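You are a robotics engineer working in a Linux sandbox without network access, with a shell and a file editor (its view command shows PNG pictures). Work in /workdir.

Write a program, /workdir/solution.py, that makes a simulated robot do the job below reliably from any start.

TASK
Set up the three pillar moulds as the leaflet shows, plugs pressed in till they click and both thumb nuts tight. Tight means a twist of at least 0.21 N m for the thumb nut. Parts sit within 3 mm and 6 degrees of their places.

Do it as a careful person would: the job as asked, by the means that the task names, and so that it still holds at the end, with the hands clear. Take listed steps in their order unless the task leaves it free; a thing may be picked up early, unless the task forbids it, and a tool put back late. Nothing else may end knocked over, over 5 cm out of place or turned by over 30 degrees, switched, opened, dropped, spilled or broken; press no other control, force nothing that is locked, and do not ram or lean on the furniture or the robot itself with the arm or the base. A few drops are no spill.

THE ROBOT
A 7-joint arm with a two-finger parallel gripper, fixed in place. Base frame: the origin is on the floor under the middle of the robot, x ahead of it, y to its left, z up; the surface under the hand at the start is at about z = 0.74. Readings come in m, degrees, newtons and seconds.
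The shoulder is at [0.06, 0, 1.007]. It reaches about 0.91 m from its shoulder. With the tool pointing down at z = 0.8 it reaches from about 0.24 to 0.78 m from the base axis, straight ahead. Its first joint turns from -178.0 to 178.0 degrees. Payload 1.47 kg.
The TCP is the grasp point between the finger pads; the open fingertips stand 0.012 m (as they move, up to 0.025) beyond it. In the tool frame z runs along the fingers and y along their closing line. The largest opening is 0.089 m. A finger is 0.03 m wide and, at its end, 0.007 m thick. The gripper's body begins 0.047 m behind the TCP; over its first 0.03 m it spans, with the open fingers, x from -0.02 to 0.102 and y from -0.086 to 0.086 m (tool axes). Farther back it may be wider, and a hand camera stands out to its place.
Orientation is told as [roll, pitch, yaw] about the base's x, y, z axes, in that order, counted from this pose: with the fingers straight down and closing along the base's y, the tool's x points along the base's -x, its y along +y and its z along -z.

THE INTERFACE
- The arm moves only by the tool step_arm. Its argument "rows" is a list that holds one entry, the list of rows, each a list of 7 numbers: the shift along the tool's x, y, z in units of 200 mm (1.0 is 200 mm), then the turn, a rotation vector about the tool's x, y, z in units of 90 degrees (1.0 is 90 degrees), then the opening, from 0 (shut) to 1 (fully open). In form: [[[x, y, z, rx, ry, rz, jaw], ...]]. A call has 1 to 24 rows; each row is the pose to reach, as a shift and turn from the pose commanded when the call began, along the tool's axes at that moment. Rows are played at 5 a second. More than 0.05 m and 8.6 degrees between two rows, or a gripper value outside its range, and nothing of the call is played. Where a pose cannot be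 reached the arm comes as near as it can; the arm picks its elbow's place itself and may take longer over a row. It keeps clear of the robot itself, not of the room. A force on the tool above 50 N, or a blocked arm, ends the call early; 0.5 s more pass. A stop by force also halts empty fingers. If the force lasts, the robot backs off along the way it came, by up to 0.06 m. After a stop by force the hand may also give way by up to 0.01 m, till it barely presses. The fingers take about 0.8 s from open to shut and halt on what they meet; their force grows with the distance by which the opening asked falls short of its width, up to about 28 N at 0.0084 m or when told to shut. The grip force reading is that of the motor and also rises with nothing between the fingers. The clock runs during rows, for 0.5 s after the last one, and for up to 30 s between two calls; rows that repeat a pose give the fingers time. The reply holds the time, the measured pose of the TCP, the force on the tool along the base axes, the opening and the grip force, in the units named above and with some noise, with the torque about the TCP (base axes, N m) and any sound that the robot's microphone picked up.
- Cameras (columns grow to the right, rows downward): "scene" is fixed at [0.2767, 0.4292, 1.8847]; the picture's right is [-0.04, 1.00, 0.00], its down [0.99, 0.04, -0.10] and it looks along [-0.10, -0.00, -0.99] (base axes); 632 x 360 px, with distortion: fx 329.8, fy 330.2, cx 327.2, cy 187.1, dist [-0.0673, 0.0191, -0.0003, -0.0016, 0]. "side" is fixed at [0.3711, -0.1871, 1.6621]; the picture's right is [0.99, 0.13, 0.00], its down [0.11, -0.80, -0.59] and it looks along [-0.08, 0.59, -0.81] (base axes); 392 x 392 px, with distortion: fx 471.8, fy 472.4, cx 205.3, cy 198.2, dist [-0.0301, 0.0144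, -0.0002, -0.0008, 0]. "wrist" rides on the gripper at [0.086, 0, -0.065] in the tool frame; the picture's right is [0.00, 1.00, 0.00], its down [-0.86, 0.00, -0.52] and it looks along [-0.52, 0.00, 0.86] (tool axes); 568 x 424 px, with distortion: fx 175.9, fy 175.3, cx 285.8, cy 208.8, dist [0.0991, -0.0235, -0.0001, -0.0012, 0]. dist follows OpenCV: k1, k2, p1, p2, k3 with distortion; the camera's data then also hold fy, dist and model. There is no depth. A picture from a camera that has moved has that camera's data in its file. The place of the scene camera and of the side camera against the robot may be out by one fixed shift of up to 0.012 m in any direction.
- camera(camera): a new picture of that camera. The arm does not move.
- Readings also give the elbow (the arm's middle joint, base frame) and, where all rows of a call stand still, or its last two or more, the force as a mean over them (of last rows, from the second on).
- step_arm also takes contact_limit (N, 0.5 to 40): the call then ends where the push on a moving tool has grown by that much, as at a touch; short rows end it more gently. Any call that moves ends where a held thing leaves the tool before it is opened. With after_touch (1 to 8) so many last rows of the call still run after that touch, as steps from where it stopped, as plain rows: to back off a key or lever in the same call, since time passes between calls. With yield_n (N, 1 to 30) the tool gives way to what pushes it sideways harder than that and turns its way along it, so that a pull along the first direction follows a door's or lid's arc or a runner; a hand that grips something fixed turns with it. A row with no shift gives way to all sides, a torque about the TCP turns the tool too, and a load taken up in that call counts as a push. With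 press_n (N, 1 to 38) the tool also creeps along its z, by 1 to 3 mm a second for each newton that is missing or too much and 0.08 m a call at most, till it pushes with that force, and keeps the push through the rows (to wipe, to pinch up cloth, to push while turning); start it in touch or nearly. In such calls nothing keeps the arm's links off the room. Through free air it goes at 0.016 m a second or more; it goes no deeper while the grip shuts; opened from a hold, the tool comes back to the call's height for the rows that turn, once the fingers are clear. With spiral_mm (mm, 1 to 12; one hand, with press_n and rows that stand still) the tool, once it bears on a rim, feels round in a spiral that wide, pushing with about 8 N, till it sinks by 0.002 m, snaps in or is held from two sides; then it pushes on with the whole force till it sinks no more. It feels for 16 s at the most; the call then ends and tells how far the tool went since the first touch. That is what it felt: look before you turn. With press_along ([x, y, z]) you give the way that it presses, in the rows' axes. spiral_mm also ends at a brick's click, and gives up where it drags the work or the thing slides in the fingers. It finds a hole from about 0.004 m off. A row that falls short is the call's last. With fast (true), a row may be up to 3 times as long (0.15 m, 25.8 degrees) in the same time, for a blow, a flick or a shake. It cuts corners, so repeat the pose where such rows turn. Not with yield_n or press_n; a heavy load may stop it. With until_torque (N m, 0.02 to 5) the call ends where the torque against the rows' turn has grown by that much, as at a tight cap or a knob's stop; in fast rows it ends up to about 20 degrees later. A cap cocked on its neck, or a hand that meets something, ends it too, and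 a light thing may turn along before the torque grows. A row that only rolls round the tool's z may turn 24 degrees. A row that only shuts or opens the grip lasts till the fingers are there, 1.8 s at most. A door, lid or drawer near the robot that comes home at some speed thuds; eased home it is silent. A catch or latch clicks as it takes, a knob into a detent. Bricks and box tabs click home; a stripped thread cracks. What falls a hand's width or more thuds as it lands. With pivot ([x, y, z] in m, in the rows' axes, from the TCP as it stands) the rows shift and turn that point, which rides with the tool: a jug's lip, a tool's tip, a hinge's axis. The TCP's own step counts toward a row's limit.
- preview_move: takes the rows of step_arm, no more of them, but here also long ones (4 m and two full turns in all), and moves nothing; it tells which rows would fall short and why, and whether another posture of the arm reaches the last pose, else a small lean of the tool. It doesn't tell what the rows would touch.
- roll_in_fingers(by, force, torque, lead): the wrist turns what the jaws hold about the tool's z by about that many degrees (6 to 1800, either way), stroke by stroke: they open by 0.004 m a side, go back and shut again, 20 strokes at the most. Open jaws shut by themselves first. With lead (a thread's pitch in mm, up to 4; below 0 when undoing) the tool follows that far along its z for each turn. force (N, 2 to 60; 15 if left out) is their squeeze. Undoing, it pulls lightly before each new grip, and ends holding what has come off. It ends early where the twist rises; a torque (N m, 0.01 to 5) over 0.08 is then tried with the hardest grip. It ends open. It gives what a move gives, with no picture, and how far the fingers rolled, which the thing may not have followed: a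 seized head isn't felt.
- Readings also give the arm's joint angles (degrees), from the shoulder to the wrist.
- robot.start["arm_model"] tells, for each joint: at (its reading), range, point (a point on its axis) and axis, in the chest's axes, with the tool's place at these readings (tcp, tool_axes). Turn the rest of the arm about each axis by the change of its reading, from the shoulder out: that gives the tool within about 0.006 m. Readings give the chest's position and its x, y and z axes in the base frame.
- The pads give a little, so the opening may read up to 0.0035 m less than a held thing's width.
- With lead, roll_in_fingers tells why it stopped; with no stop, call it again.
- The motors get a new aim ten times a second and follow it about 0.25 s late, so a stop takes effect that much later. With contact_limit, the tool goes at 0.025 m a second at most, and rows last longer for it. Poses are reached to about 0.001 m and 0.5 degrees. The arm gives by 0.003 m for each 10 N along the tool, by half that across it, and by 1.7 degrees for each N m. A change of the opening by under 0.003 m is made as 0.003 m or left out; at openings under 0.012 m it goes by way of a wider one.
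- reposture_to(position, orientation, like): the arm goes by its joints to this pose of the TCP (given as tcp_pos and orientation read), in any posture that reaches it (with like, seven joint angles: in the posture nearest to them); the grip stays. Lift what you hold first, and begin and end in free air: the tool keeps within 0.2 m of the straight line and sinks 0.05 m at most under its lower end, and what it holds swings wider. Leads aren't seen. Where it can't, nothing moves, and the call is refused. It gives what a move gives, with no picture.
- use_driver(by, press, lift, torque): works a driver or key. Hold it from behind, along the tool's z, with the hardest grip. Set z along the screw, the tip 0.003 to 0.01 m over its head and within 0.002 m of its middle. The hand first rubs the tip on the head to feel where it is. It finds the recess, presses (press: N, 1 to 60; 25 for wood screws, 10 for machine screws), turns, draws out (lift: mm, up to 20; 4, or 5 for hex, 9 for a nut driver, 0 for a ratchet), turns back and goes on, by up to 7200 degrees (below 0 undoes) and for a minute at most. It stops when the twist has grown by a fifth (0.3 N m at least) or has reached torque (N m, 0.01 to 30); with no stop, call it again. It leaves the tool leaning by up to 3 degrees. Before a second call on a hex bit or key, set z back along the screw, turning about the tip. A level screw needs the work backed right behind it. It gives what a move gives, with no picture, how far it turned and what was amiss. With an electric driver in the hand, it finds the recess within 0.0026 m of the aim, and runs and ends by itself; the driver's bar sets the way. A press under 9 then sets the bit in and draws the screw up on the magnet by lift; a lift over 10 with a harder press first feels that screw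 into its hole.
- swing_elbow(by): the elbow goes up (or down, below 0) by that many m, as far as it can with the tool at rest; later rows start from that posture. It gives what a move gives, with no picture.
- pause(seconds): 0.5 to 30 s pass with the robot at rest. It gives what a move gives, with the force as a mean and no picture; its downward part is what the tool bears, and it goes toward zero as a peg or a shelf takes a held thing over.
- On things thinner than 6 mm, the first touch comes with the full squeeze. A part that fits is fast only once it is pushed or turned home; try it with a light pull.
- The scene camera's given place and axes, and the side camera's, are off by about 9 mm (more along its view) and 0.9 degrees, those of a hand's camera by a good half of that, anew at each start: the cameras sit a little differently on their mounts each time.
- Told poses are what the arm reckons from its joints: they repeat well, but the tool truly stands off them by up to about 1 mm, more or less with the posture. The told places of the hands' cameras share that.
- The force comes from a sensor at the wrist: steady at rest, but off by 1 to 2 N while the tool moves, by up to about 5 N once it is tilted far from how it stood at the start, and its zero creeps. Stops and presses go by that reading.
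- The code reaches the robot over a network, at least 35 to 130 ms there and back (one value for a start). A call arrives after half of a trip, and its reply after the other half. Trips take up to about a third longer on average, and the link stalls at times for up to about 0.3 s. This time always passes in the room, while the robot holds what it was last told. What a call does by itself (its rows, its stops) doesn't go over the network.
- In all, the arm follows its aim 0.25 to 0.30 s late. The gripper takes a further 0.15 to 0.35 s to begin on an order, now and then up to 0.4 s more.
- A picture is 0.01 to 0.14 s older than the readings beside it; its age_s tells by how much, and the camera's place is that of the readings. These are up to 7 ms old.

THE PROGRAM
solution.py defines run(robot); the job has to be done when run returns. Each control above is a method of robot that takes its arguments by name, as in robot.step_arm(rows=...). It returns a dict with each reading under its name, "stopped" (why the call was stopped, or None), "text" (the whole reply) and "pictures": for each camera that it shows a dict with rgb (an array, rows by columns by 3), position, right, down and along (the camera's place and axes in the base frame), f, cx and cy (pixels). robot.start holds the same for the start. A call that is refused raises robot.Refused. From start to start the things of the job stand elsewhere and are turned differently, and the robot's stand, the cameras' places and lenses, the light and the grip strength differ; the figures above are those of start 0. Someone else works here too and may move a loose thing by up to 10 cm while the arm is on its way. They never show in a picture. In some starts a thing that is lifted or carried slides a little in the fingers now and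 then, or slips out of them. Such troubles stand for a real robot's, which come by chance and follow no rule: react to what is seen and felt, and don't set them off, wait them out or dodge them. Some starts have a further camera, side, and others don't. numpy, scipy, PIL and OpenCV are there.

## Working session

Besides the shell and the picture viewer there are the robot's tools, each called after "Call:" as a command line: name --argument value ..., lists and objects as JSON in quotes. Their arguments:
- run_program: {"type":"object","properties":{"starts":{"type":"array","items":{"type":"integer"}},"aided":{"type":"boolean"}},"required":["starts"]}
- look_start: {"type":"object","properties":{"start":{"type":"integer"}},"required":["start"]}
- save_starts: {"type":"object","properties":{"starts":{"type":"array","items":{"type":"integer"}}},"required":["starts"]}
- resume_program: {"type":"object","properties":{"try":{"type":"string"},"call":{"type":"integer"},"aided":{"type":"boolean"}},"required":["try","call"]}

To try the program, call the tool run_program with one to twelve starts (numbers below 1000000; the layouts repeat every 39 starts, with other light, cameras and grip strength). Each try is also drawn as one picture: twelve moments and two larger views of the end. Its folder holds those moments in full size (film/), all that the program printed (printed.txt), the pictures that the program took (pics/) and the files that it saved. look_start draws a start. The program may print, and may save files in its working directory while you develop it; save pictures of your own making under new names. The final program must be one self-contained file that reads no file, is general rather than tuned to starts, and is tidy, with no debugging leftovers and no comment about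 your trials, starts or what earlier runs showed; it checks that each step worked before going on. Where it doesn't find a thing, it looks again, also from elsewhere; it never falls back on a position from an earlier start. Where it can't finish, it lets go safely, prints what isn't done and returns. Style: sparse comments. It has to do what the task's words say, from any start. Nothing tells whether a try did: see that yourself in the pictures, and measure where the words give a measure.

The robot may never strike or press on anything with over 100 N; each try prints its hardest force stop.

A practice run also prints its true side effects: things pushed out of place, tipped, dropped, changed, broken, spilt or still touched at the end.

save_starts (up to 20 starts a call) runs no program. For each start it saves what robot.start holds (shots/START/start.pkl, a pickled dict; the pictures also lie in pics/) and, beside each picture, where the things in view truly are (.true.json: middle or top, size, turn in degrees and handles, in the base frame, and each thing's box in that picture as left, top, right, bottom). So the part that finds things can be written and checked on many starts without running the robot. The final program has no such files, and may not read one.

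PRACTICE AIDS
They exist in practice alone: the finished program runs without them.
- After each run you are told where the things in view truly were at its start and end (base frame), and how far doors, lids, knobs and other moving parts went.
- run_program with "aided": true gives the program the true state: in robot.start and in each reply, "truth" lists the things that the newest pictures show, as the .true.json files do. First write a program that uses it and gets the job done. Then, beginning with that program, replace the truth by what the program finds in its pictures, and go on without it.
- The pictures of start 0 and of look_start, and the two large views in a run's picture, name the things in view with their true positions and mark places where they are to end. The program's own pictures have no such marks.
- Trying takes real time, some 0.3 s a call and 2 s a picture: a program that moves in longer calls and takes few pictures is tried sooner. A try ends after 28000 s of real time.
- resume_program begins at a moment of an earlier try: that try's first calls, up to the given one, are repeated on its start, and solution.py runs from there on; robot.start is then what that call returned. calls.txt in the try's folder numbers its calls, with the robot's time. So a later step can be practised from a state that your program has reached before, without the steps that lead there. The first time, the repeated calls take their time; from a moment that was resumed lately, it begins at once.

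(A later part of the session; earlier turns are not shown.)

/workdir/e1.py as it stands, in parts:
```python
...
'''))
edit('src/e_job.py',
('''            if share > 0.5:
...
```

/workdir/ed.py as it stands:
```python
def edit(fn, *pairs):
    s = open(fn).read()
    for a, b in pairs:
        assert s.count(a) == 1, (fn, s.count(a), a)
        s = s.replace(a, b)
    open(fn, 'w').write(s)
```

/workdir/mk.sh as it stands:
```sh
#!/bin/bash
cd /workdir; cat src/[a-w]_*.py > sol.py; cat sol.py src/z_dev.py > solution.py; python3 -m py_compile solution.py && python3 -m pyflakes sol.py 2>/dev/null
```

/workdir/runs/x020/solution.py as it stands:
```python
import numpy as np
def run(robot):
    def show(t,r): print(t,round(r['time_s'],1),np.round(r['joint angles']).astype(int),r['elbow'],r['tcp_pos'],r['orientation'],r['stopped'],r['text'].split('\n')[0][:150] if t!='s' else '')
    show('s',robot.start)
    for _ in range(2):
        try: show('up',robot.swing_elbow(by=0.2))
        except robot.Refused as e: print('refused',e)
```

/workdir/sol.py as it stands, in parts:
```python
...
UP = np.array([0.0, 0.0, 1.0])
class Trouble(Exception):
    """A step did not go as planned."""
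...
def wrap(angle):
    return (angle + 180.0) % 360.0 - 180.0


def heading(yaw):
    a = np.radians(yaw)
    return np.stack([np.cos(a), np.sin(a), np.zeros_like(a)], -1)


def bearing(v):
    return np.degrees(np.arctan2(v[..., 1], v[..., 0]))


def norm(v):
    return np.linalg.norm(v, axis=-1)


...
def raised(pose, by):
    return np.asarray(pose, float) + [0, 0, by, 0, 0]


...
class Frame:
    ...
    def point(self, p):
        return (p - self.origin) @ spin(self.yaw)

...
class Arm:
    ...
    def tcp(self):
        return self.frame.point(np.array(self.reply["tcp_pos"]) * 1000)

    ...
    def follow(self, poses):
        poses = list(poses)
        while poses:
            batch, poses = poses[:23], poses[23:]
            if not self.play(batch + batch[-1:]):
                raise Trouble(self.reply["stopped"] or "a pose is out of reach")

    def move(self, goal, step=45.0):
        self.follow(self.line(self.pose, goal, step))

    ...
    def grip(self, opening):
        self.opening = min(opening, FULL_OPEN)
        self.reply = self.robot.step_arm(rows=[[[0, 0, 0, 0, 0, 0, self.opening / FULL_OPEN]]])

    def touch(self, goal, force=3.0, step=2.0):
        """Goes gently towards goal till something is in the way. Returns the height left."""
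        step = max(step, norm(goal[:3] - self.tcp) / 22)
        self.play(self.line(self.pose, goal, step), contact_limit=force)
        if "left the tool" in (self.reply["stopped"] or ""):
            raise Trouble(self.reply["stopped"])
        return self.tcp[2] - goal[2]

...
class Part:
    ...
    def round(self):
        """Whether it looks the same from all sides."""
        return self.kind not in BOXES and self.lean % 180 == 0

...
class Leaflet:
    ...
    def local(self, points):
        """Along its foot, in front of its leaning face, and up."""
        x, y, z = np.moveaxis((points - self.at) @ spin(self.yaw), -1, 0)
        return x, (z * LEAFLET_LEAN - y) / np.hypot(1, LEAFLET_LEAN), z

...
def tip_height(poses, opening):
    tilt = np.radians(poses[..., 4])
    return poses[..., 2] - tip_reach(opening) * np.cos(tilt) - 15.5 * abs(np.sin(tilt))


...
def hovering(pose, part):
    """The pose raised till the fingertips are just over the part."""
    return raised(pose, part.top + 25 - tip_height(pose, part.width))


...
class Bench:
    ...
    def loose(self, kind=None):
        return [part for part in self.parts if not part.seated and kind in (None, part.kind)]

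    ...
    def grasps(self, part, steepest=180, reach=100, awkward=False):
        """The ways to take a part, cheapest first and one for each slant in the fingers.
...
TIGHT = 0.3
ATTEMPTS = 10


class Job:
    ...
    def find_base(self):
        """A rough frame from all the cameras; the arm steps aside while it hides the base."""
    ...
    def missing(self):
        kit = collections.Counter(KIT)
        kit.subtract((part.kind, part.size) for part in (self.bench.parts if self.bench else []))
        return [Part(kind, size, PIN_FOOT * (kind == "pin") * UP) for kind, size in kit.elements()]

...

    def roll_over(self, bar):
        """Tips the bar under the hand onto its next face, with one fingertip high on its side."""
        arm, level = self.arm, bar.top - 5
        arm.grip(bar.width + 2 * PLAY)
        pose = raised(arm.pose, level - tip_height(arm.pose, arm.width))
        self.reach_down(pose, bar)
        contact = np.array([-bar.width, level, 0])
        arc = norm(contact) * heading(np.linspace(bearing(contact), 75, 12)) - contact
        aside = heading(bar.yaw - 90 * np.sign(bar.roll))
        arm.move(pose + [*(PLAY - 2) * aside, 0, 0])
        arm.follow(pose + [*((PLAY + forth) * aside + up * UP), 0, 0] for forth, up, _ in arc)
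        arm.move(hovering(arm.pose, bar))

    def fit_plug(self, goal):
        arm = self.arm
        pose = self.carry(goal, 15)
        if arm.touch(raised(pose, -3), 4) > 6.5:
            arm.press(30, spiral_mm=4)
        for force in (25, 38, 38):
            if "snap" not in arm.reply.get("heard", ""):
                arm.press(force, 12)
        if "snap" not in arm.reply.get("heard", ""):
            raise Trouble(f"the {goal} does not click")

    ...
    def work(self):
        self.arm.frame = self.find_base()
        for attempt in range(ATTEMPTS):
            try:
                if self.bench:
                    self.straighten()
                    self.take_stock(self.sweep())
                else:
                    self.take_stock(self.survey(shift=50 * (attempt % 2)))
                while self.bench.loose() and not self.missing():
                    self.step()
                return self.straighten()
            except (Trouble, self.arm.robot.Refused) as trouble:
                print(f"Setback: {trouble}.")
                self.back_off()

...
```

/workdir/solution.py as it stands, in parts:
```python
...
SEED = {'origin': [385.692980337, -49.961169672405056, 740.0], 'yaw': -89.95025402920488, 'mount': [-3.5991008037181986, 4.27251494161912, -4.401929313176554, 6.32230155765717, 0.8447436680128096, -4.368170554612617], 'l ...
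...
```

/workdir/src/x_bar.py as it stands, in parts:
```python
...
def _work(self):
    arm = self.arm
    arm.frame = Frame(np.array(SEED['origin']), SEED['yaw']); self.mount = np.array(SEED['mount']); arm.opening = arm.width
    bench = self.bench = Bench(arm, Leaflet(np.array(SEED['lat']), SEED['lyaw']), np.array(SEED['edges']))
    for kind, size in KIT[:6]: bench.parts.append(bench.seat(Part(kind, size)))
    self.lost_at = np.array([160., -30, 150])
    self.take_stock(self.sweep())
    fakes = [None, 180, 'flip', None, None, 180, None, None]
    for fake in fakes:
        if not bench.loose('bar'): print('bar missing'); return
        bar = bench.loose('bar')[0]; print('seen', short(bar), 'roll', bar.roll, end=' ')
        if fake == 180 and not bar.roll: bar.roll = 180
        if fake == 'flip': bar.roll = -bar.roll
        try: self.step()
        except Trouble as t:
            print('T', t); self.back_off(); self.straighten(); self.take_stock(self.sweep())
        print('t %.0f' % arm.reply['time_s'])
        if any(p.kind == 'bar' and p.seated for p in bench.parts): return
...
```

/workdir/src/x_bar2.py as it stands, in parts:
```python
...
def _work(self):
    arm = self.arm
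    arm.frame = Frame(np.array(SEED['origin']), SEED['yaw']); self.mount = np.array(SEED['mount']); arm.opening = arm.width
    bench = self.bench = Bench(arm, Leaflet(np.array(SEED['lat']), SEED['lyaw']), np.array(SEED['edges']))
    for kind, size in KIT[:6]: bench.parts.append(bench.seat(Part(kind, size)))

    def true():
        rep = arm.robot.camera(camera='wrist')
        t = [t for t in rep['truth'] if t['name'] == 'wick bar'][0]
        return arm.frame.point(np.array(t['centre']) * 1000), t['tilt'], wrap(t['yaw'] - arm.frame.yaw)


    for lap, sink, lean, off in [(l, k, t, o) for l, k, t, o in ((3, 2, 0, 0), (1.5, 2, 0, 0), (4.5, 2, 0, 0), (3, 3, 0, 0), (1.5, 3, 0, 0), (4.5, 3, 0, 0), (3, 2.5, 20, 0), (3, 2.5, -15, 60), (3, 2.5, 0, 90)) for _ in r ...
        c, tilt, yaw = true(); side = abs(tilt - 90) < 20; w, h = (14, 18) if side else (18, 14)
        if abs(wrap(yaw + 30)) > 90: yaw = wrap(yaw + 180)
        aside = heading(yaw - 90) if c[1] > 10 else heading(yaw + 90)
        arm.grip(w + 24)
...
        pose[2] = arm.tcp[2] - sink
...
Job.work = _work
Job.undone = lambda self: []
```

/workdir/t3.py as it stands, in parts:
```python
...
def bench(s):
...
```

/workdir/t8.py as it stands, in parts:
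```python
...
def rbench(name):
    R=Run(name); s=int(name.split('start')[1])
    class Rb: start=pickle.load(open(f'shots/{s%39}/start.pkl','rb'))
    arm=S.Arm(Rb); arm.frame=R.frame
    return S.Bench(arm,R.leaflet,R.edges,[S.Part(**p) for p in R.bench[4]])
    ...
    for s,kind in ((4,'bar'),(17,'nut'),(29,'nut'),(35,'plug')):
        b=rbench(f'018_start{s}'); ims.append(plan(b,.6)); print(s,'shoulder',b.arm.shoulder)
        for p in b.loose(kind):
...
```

```bash
cd /workdir && python - <<'E'
s=open('src/x_bar2.py').read()
i=s.index("    for lap, sink")
s=s[:i]+'''
    for lap, sink, lean, off in [(l, k, t, o) for l, k, t, o in ((3, 2, 0, 0), (1.5, 2, 0, 0), (4.5, 2, 0, 0), (3, 3, 0, 0), (1.5, 3, 0, 0), (4.5, 3, 0, 0), (3, 2.5, 20, 0), (3, 2.5, -15, 60), (3, 2.5, 0, 90)) for _ in range(2)]:
        c, tilt, yaw = true(); side = abs(tilt - 90) < 20; w, h = (14, 18) if side else (18, 14)
        if abs(wrap(yaw + 30)) > 90: yaw = wrap(yaw + 180)
        aside = heading(yaw - 90) if c[1] > 10 else heading(yaw + 90)
        arm.grip(w + 24)
        pose = np.r_[(c + off * heading(yaw + 180))[:2], 0, yaw + 180, lean]; pose = raised(pose, h - tip_height(pose, arm.width)) + [*((w / 2 - lap - arm.width / 2) * aside), 0, 0]
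        arm.move(raised(pose, 20)); left = arm.touch(raised(pose, -5), 2, 1)
        pose[2] = arm.tcp[2] - sink
        contact = np.array([-3, h, 0]); arc = norm(contact) * heading(np.linspace(bearing(contact), 35, 16)) - contact
        arm.follow([pose] + [pose + [*(f * aside + u * UP), 0, 0] for f, u, _ in arc])
        arm.move(raised(arm.pose, 30)); c2, t2, y2 = true()
        print('w', w, 'lap', lap, 'sink', sink, 'lean', lean, 'off', off, 'at %.1f' % (left - 5), tilt, '-> %.0f/%d yaw %.0f' % ((c2 - c) @ aside, t2, wrap(2 * (y2 - yaw)) / 2))
Job.work = _work
Job.undone = lambda self: []
'''
open('src/x_bar2.py','w').write(s)
E
cat sol.py src/x_bar2.py src/z_dev.py > solution.py; python -m py_compile solution.py
```

```text
(no output)
```

Call:
resume_program --try "044_start285" --call 235 --aided true

```text
start 285: the program ran to its end; ended at 731 s after 126 calls; force stops 0; side effects: none; picture: runs/047_start285/film.png
truly, at the start (base frame, m): slim mould tube middle [0.485, 0.287, 0.78], turned -115.0 degrees; wick pin middle [0.419, -0.285, 0.806], turned 88.0 degrees; medium mould tube middle [0.436, 0.211, 0.78], turned 97.0 degrees; wick pin middle [0.418, -0.325, 0.806], turned 88.0 degrees; wide mould tube middle [0.327, 0.207, 0.78], turned 64.0 degrees; wick pin middle [0.417, -0.365, 0.806], turned 88.0 degrees; wick bar middle [0.351, -0.508, 0.747], turned 92.0 degrees; mould plug middle [0.313, 0.077, 0.752], turned 152.0 degrees; mould plug middle [0.406, 0.309, 0.752], turned -124.0 degrees; mould plug middle [0.447, -0.094, 0.752], turned -69.0 degrees; thumb nut middle [0.464, -0.487, 0.747], turned -26.0 degrees; thumb nut middle [0.544, -0.385, 0.747], turned -134.0 degrees; mould leaflet middle [0.545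, -0.05, 0.89], turned -90.0 degrees
truly, at the end (base frame, m): slim mould tube middle [0.385, 0.016, 0.805], turned -90.0 degrees; wick pin middle [0.422, -0.285, 0.806], turned 88.0 degrees; medium mould tube middle [0.385, -0.044, 0.805], turned 46.0 degrees; wick pin middle [0.418, -0.325, 0.806], turned 88.0 degrees; wide mould tube middle [0.386, -0.112, 0.805], turned 74.0 degrees; wick pin middle [0.417, -0.365, 0.806], turned 88.0 degrees; wick bar middle [0.387, 0.258, 0.749], turned -123.0 degrees; mould plug middle [0.385, -0.045, 0.765], turned -170.0 degrees; mould plug middle [0.385, -0.112, 0.765], turned 0.0 degrees; thumb nut middle [0.464, -0.487, 0.747], turned -26.0 degrees; thumb nut middle [0.544, -0.385, 0.747], turned -134.0 degrees; mould leaflet middle [0.545, -0.05, 0.89], turned -90.0 degrees; blue tape gun middle [0.094, 0.584, 0.769], turned 10.0 degrees
w 14 lap 3 sink 2 lean 0 off 0 at 0.1 90 -> 9/0 yaw 0
w 18 lap 3 sink 2 lean 0 off 0 at 0.3 0 -> 13/90 yaw 0
w 14 lap 1.5 sink 2 lean 0 off 0 at 0.4 90 -> -1/90 yaw 0
w 14 lap 1.5 sink 2 lean 0 off 0 at 0.1 90 -> 9/0 yaw 0
w 18 lap 4.5 sink 2 lean 0 off 0 at 0.2 0 -> 9/90 yaw 0
w 14 lap 4.5 sink 2 lean 0 off 0 at 0.5 90 -> 8/0 yaw 0
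w 18 lap 3 sink 3 lean 0 off 0 at 0.4 0 -> 10/90 yaw 0
w 14 lap 3 sink 3 lean 0 off 0 at 0.3 90 -> 7/0 yaw 0
w 18 lap 1.5 sink 3 lean 0 off 0 at 0.1 0 -> -2/0 yaw 0
w 18 lap 1.5 sink 3 lean 0 off 0 at 0.2 0 -> -2/0 yaw 0
w 18 lap 4.5 sink 3 lean 0 off 0 at 0.4 0 -> 0/0 yaw 0
w 18 lap 4.5 sink 3 lean 0 off 0 at 0.1 0 -> 0/0 yaw 0
w 18 lap 3 sink 2.5 lean 20 off 0 at -0.0 0 -> 10/90 yaw 1
w 14 lap 3 sink 2.5 lean 20 off 0 at 0.2 90 -> 8/0 yaw -1
w 18 lap 3 sink 2.5 lean -15 off 60 at -0.0 0 -> 13/90 yaw -3
w 14 lap 3 sink 2.5 lean -15 off 60 at -0.1 90 -> 11/0 yaw 5
w 18 lap 3 sink 2.5 lean 0 off 90 at 0.1 0 -> -1/0 yaw -2
w 18 lap 3 sink 2.5 lean 0 off 90 at 0.3 0 -> 13/90 yaw -3
Done.
t 731 cpu 1
```

```bash
cd /workdir && python - <<'E'
from ed import edit
s=open('src/e_job.py').read()
i=s.index('    def roll_over(self, bar):'); j=s.index('    def fit_plug(self, goal):')
s=s[:i]+'''    def roll_over(self, bar, lap=3.0, sink=2.2):
        """Tips the bar under the hand onto its next face, with one fingertip bearing on its upper edge."""
        arm, aside = self.arm, heading(bar.yaw - 90 * np.sign(bar.roll))
        arm.move(arm.pose + [*((bar.radius - lap - arm.width / 2) * aside), 0, 0])
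        if arm.touch(raised(arm.pose, bar.top - 4 - tip_height(arm.pose, arm.width)), 2, 1) > 7:
            raise Trouble("something is in the way of the hand at the bar")
        pose, contact = raised(arm.pose, -sink), np.array([-lap, bar.top, 0])
        arc = norm(contact) * heading(np.linspace(bearing(contact), 35, 16)) - contact
        arm.follow([pose] + [pose + [*(forth * aside + up * UP), 0, 0] for forth, up, _ in arc])
        arm.move(hovering(arm.pose, bar))

'''+s[j:]
open('src/e_job.py','w').write(s)
edit('src/e_job.py',('ATTEMPTS = 10\n','ATTEMPTS, MOVES = 10, 50\n'),
('''        self.arm.frame = self.find_base()
''','''        self.arm.frame = self.find_base()
        moves = itertools.count()
'''),
('while self.bench.loose() and not self.missing():','while self.bench.loose() and not self.missing() and next(moves) < MOVES:'))
E
./mk.sh; cat sol.py src/x_bar.py src/z_dev.py > solution.py; python -m py_compile solution.py
```

```text
(no output)
```

Call:
resume_program --try "042_start285" --call 169 --aided true

```text
start 285: the program ran to its end; ended at 648 s after 118 calls; force stops 0; side effects: none; picture: runs/048_start285/film.png
truly, at the start (base frame, m): slim mould tube middle [0.485, 0.287, 0.78], turned -115.0 degrees; wick pin middle [0.419, -0.285, 0.806], turned 88.0 degrees; medium mould tube middle [0.436, 0.211, 0.78], turned 97.0 degrees; wick pin middle [0.418, -0.325, 0.806], turned 88.0 degrees; wide mould tube middle [0.327, 0.207, 0.78], turned 64.0 degrees; wick pin middle [0.417, -0.365, 0.806], turned 88.0 degrees; wick bar middle [0.351, -0.508, 0.747], turned 92.0 degrees; mould plug middle [0.313, 0.077, 0.752], turned 152.0 degrees; mould plug middle [0.406, 0.309, 0.752], turned -124.0 degrees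; mould plug middle [0.447, -0.094, 0.752], turned -69.0 degrees; thumb nut middle [0.464, -0.487, 0.747], turned -26.0 degrees; thumb nut middle [0.544, -0.385, 0.747], turned -134.0 degrees; mould leaflet middle [0.545, -0.05, 0.89], turned -90.0 degrees
truly, at the end (base frame, m): slim mould tube middle [0.385, 0.016, 0.805], turned -90.0 degrees; wick pin middle [0.422, -0.285, 0.806], turned 88.0 degrees; medium mould tube middle [0.385, -0.044, 0.805], turned 46.0 degrees; wick pin middle [0.418, -0.325, 0.806], turned 88.0 degrees; wide mould tube middle [0.386, -0.112, 0.805], turned 74.0 degrees; wick pin middle [0.417, -0.365, 0.806], turned 88.0 degrees; wick bar middle [0.385, -0.05, 0.852], turned -90.0 degrees; mould plug middle [0.385, -0.045, 0.765], turned -170.0 degrees; thumb nut middle [0.464, -0.487, 0.747], turned -26.0 degrees; thumb nut middle [0.544, -0.385, 0.747], turned -134.0 degrees; mould leaflet middle [0.545, -0.05, 0.89], turned -90.0 degrees; pin block middle [0.419, -0.324, 0.76], turned -92.0 degrees
seen bar[162.2 -12.5   0.  -89.6] roll 90 t 542
seen bar[-305.5   13.1    0.   -26.7] roll 0 t 610
seen bar[-302.6   22.1    0.   -29.9] roll 0 t 648
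Done.
t 648 cpu 35
```

```bash
cd /workdir && python - <<'E'
s=open('src/x_bar.py').read()
s=s.replace("    fakes = [None, 180, 'flip', None, None, 180, None, None]\n    for fake in fakes:","    done = False\n    for k in range(14):")
s=s.replace("""        if fake == 180 and not bar.roll: bar.roll = 180
        if fake == 'flip': bar.roll = -bar.roll
""","""        done = done or bar.roll == 180
        if not done: bar.roll = -bar.roll if bar.roll else 180
""")
open('src/x_bar.py','w').write(s)
E
cat sol.py src/x_bar.py src/z_dev.py > solution.py; python -m py_compile solution.py; grep -A8 "> roll_over" runs/048_start285/trace.txt | cut -c1-130 | grep -v "examine\|look_round"
```

```text
  > roll_over bar[-301.    20.8    0.   -30. ]
    .#64 t501 step  p[-244.5   -1.1   67.6  150.     0. ] w26.2 F[-0.3  0.2  0.3] q[ 19  12   0 -29]  
    !#65 t506 step {'contact_limit': 2} p[-244.9   -0.6   43.2  150.     0. ] w26.2 F[-0.2  0.3  0.8] q[ 19  12  -2 -28] 22: TOUCH
    .#66 t510 step  p[-253.4  -16.7   33.1  149.9   -0.2] w26.2 F[-0.3  0.1  0.1] q[ 20  13  -2 -26]  
    .#67 t512 step  p[-253.6  -17.4   68.3  150.     0.1] w26.2 F[-0.3  0.3  0.1] q[ 20  13   1 -27]  
      .#68 t514 step  p[-302.    22.7  175.9  120.2  -10.1] w39.5 F[-0.2  0.1  0.5] q[19 17  0  6]  
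      !#69 t520 step {'contact_limit': 5} p[-301.6   21.3   66.3  120.3  -10.2] w39.5 F[-0.4  0.2  0.2] q[20 16 -4  8]  
--
  > roll_over bar[-301.    20.8    0.   -30. ]
    .#90 t569 step  p[-296.7   28.5   63.9  150.    -0.2] w30.4 F[-0.1  0.1  0.3] q[ 20  14  -4 -22]  
    !#91 t574 step {'contact_limit': 2} p[-297.5   29.5   39.   150.1   -0. ] w30.4 F[-0.3  0.2  0.9] q[ 21  14  -6 -20] 22: TOUCH
    .#92 t578 step  p[-304.1   16.3   31.5  150.1    0. ] w30.4 F[-0.1  0.2  0.4] q[ 22  14  -6 -19]  
    .#93 t579 step  p[-304.2   16.3   64.5  150.1   -0. ] w30.4 F[-0.2  0.1  0.3] q[ 21  16  -4 -21]  
      .#94 t582 step  p[-301.4   21.9  175.4  120.1   -9.9] w39.5 F[0.1 0.1 0.2] q[19 16  0  6]  
      !#95 t587 step {'contact_limit': 5} p[-301.9   21.7   70.4  120.2  -10. ] w39.5 F[-0.2  0.3  0.4] q[20 16 -4  8]  
```

Call:
resume_program --try "042_start285" --call 169 --aided true

```text
start 285: the program ran to its end; ended at 725 s after 147 calls; force stops 0; side effects: none; picture: runs/049_start285/film.png
truly, at the start (base frame, m): slim mould tube middle [0.485, 0.287, 0.78], turned -115.0 degrees; wick pin middle [0.419, -0.285, 0.806], turned 88.0 degrees; medium mould tube middle [0.436, 0.211, 0.78], turned 97.0 degrees; wick pin middle [0.418, -0.325, 0.806], turned 88.0 degrees; wide mould tube middle [0.327, 0.207, 0.78], turned 64.0 degrees; wick pin middle [0.417, -0.365, 0.806], turned 88.0 degrees; wick bar middle [0.351, -0.508, 0.747], turned 92.0 degrees; mould plug middle [0.313, 0.077, 0.752], turned 152.0 degrees; mould plug middle [0.406, 0.309, 0.752], turned -124.0 degrees; mould plug middle [0.447, -0.094, 0.752], turned -69.0 degrees; thumb nut middle [0.464, -0.487, 0.747], turned -26.0 degrees; thumb nut middle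 [0.544, -0.385, 0.747], turned -134.0 degrees; mould leaflet middle [0.545, -0.05, 0.89], turned -90.0 degrees
truly, at the end (base frame, m): slim mould tube middle [0.385, 0.016, 0.805], turned -90.0 degrees; wick pin middle [0.422, -0.285, 0.806], turned 88.0 degrees; medium mould tube middle [0.385, -0.044, 0.805], turned 46.0 degrees; wick pin middle [0.418, -0.325, 0.806], turned 88.0 degrees; wide mould tube middle [0.386, -0.112, 0.805], turned 74.0 degrees; wick pin middle [0.417, -0.365, 0.806], turned 88.0 degrees; wick bar middle [0.385, -0.049, 0.852], turned -90.0 degrees; mould plug middle [0.385, 0.016, 0.765], turned -143.0 degrees; mould plug middle [0.385, -0.045, 0.765], turned -170.0 degrees; thumb nut middle [0.464, -0.487, 0.747], turned -26.0 degrees; thumb nut middle [0.544, -0.385, 0.747], turned -134.0 degrees; mould leaflet middle [0.545, -0.05, 0.89], turned -90.0 degrees; pin block middle [0.419, -0.324, 0.76], turned -92.0 degrees
seen bar[162.2 -12.4   0.  -89.6] roll 90 t 543
seen bar[-295.4   29.7    0.   145.8] roll 180 t 614
seen bar[-295.7   31.4    0.   -30. ] roll -90 t 684
seen bar[-296.7   28.5    0.   -29.6] roll 0 t 725
Done.
t 725 cpu 45
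```

```bash
cd /workdir && cat > t38.py <<'E'
from t8 import *
from dataclasses import replace
b=rbench('038_start254'); f=b.arm.frame
P=lambda x,y: f.point(np.array([x,y,.74])*1000)*[1,1,0]
parts=[S.Part('tube',0,P(.854,-.17)),S.Part('tube',1,P(.727,-.006)),S.Part('tube',2,P(.809,-.053))]
print('leaflet',b.leaflet,'edges',b.edges,'shoulder',b.arm.shoulder)
for xy in ((.781,-.214),(.777,-.297)):
    p=S.Part('plug',0,P(*xy)); print(p.at,'local',np.round(b.leaflet.local(p.at)))
    for others in (parts,[]):
        bb=replace(b,parts=others+[p]); print('  ',[(round(m.yaw),m.grasp.tilt,round(m.cost)) for m in bb.grasps(p,awkward=True)][:5])
E
python t38.py
```

```text
leaflet Leaflet(at=array([-18.93,  64.34,   0.  ]), yaw=5) edges [-485.    485.   -114.04  207.65] shoulder [  58.18 -541.96  266.8 ]
[-302.11  118.13    0.  ] local [-277.  -77.    0.]
   [(75, np.float64(25.0), 24), (-105, np.float64(-25.0), 24), (75, np.float64(30.0), 26), (-105, np.float64(-30.0), 26), (75, np.float64(35.0), 28)]
   [(70, np.float64(25.0), 18), (-110, np.float64(-25.0), 19), (65, np.float64(30.0), 19), (-115, np.float64(-30.0), 19), (70, np.float64(20.0), 24)]
[-240.75  174.17    0.  ] local [-211. -127.    0.]
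   []
   []
```

```bash
cd /workdir && ./mk.sh; cp sol.py solution.py; grep -c "Spy\|SEED" solution.py; wc -l solution.py; python -c "import ast;ast.parse(open('solution.py').read())" && echo ok; cp -r src src_v6
```

```text
0
1876 solution.py
ok
```

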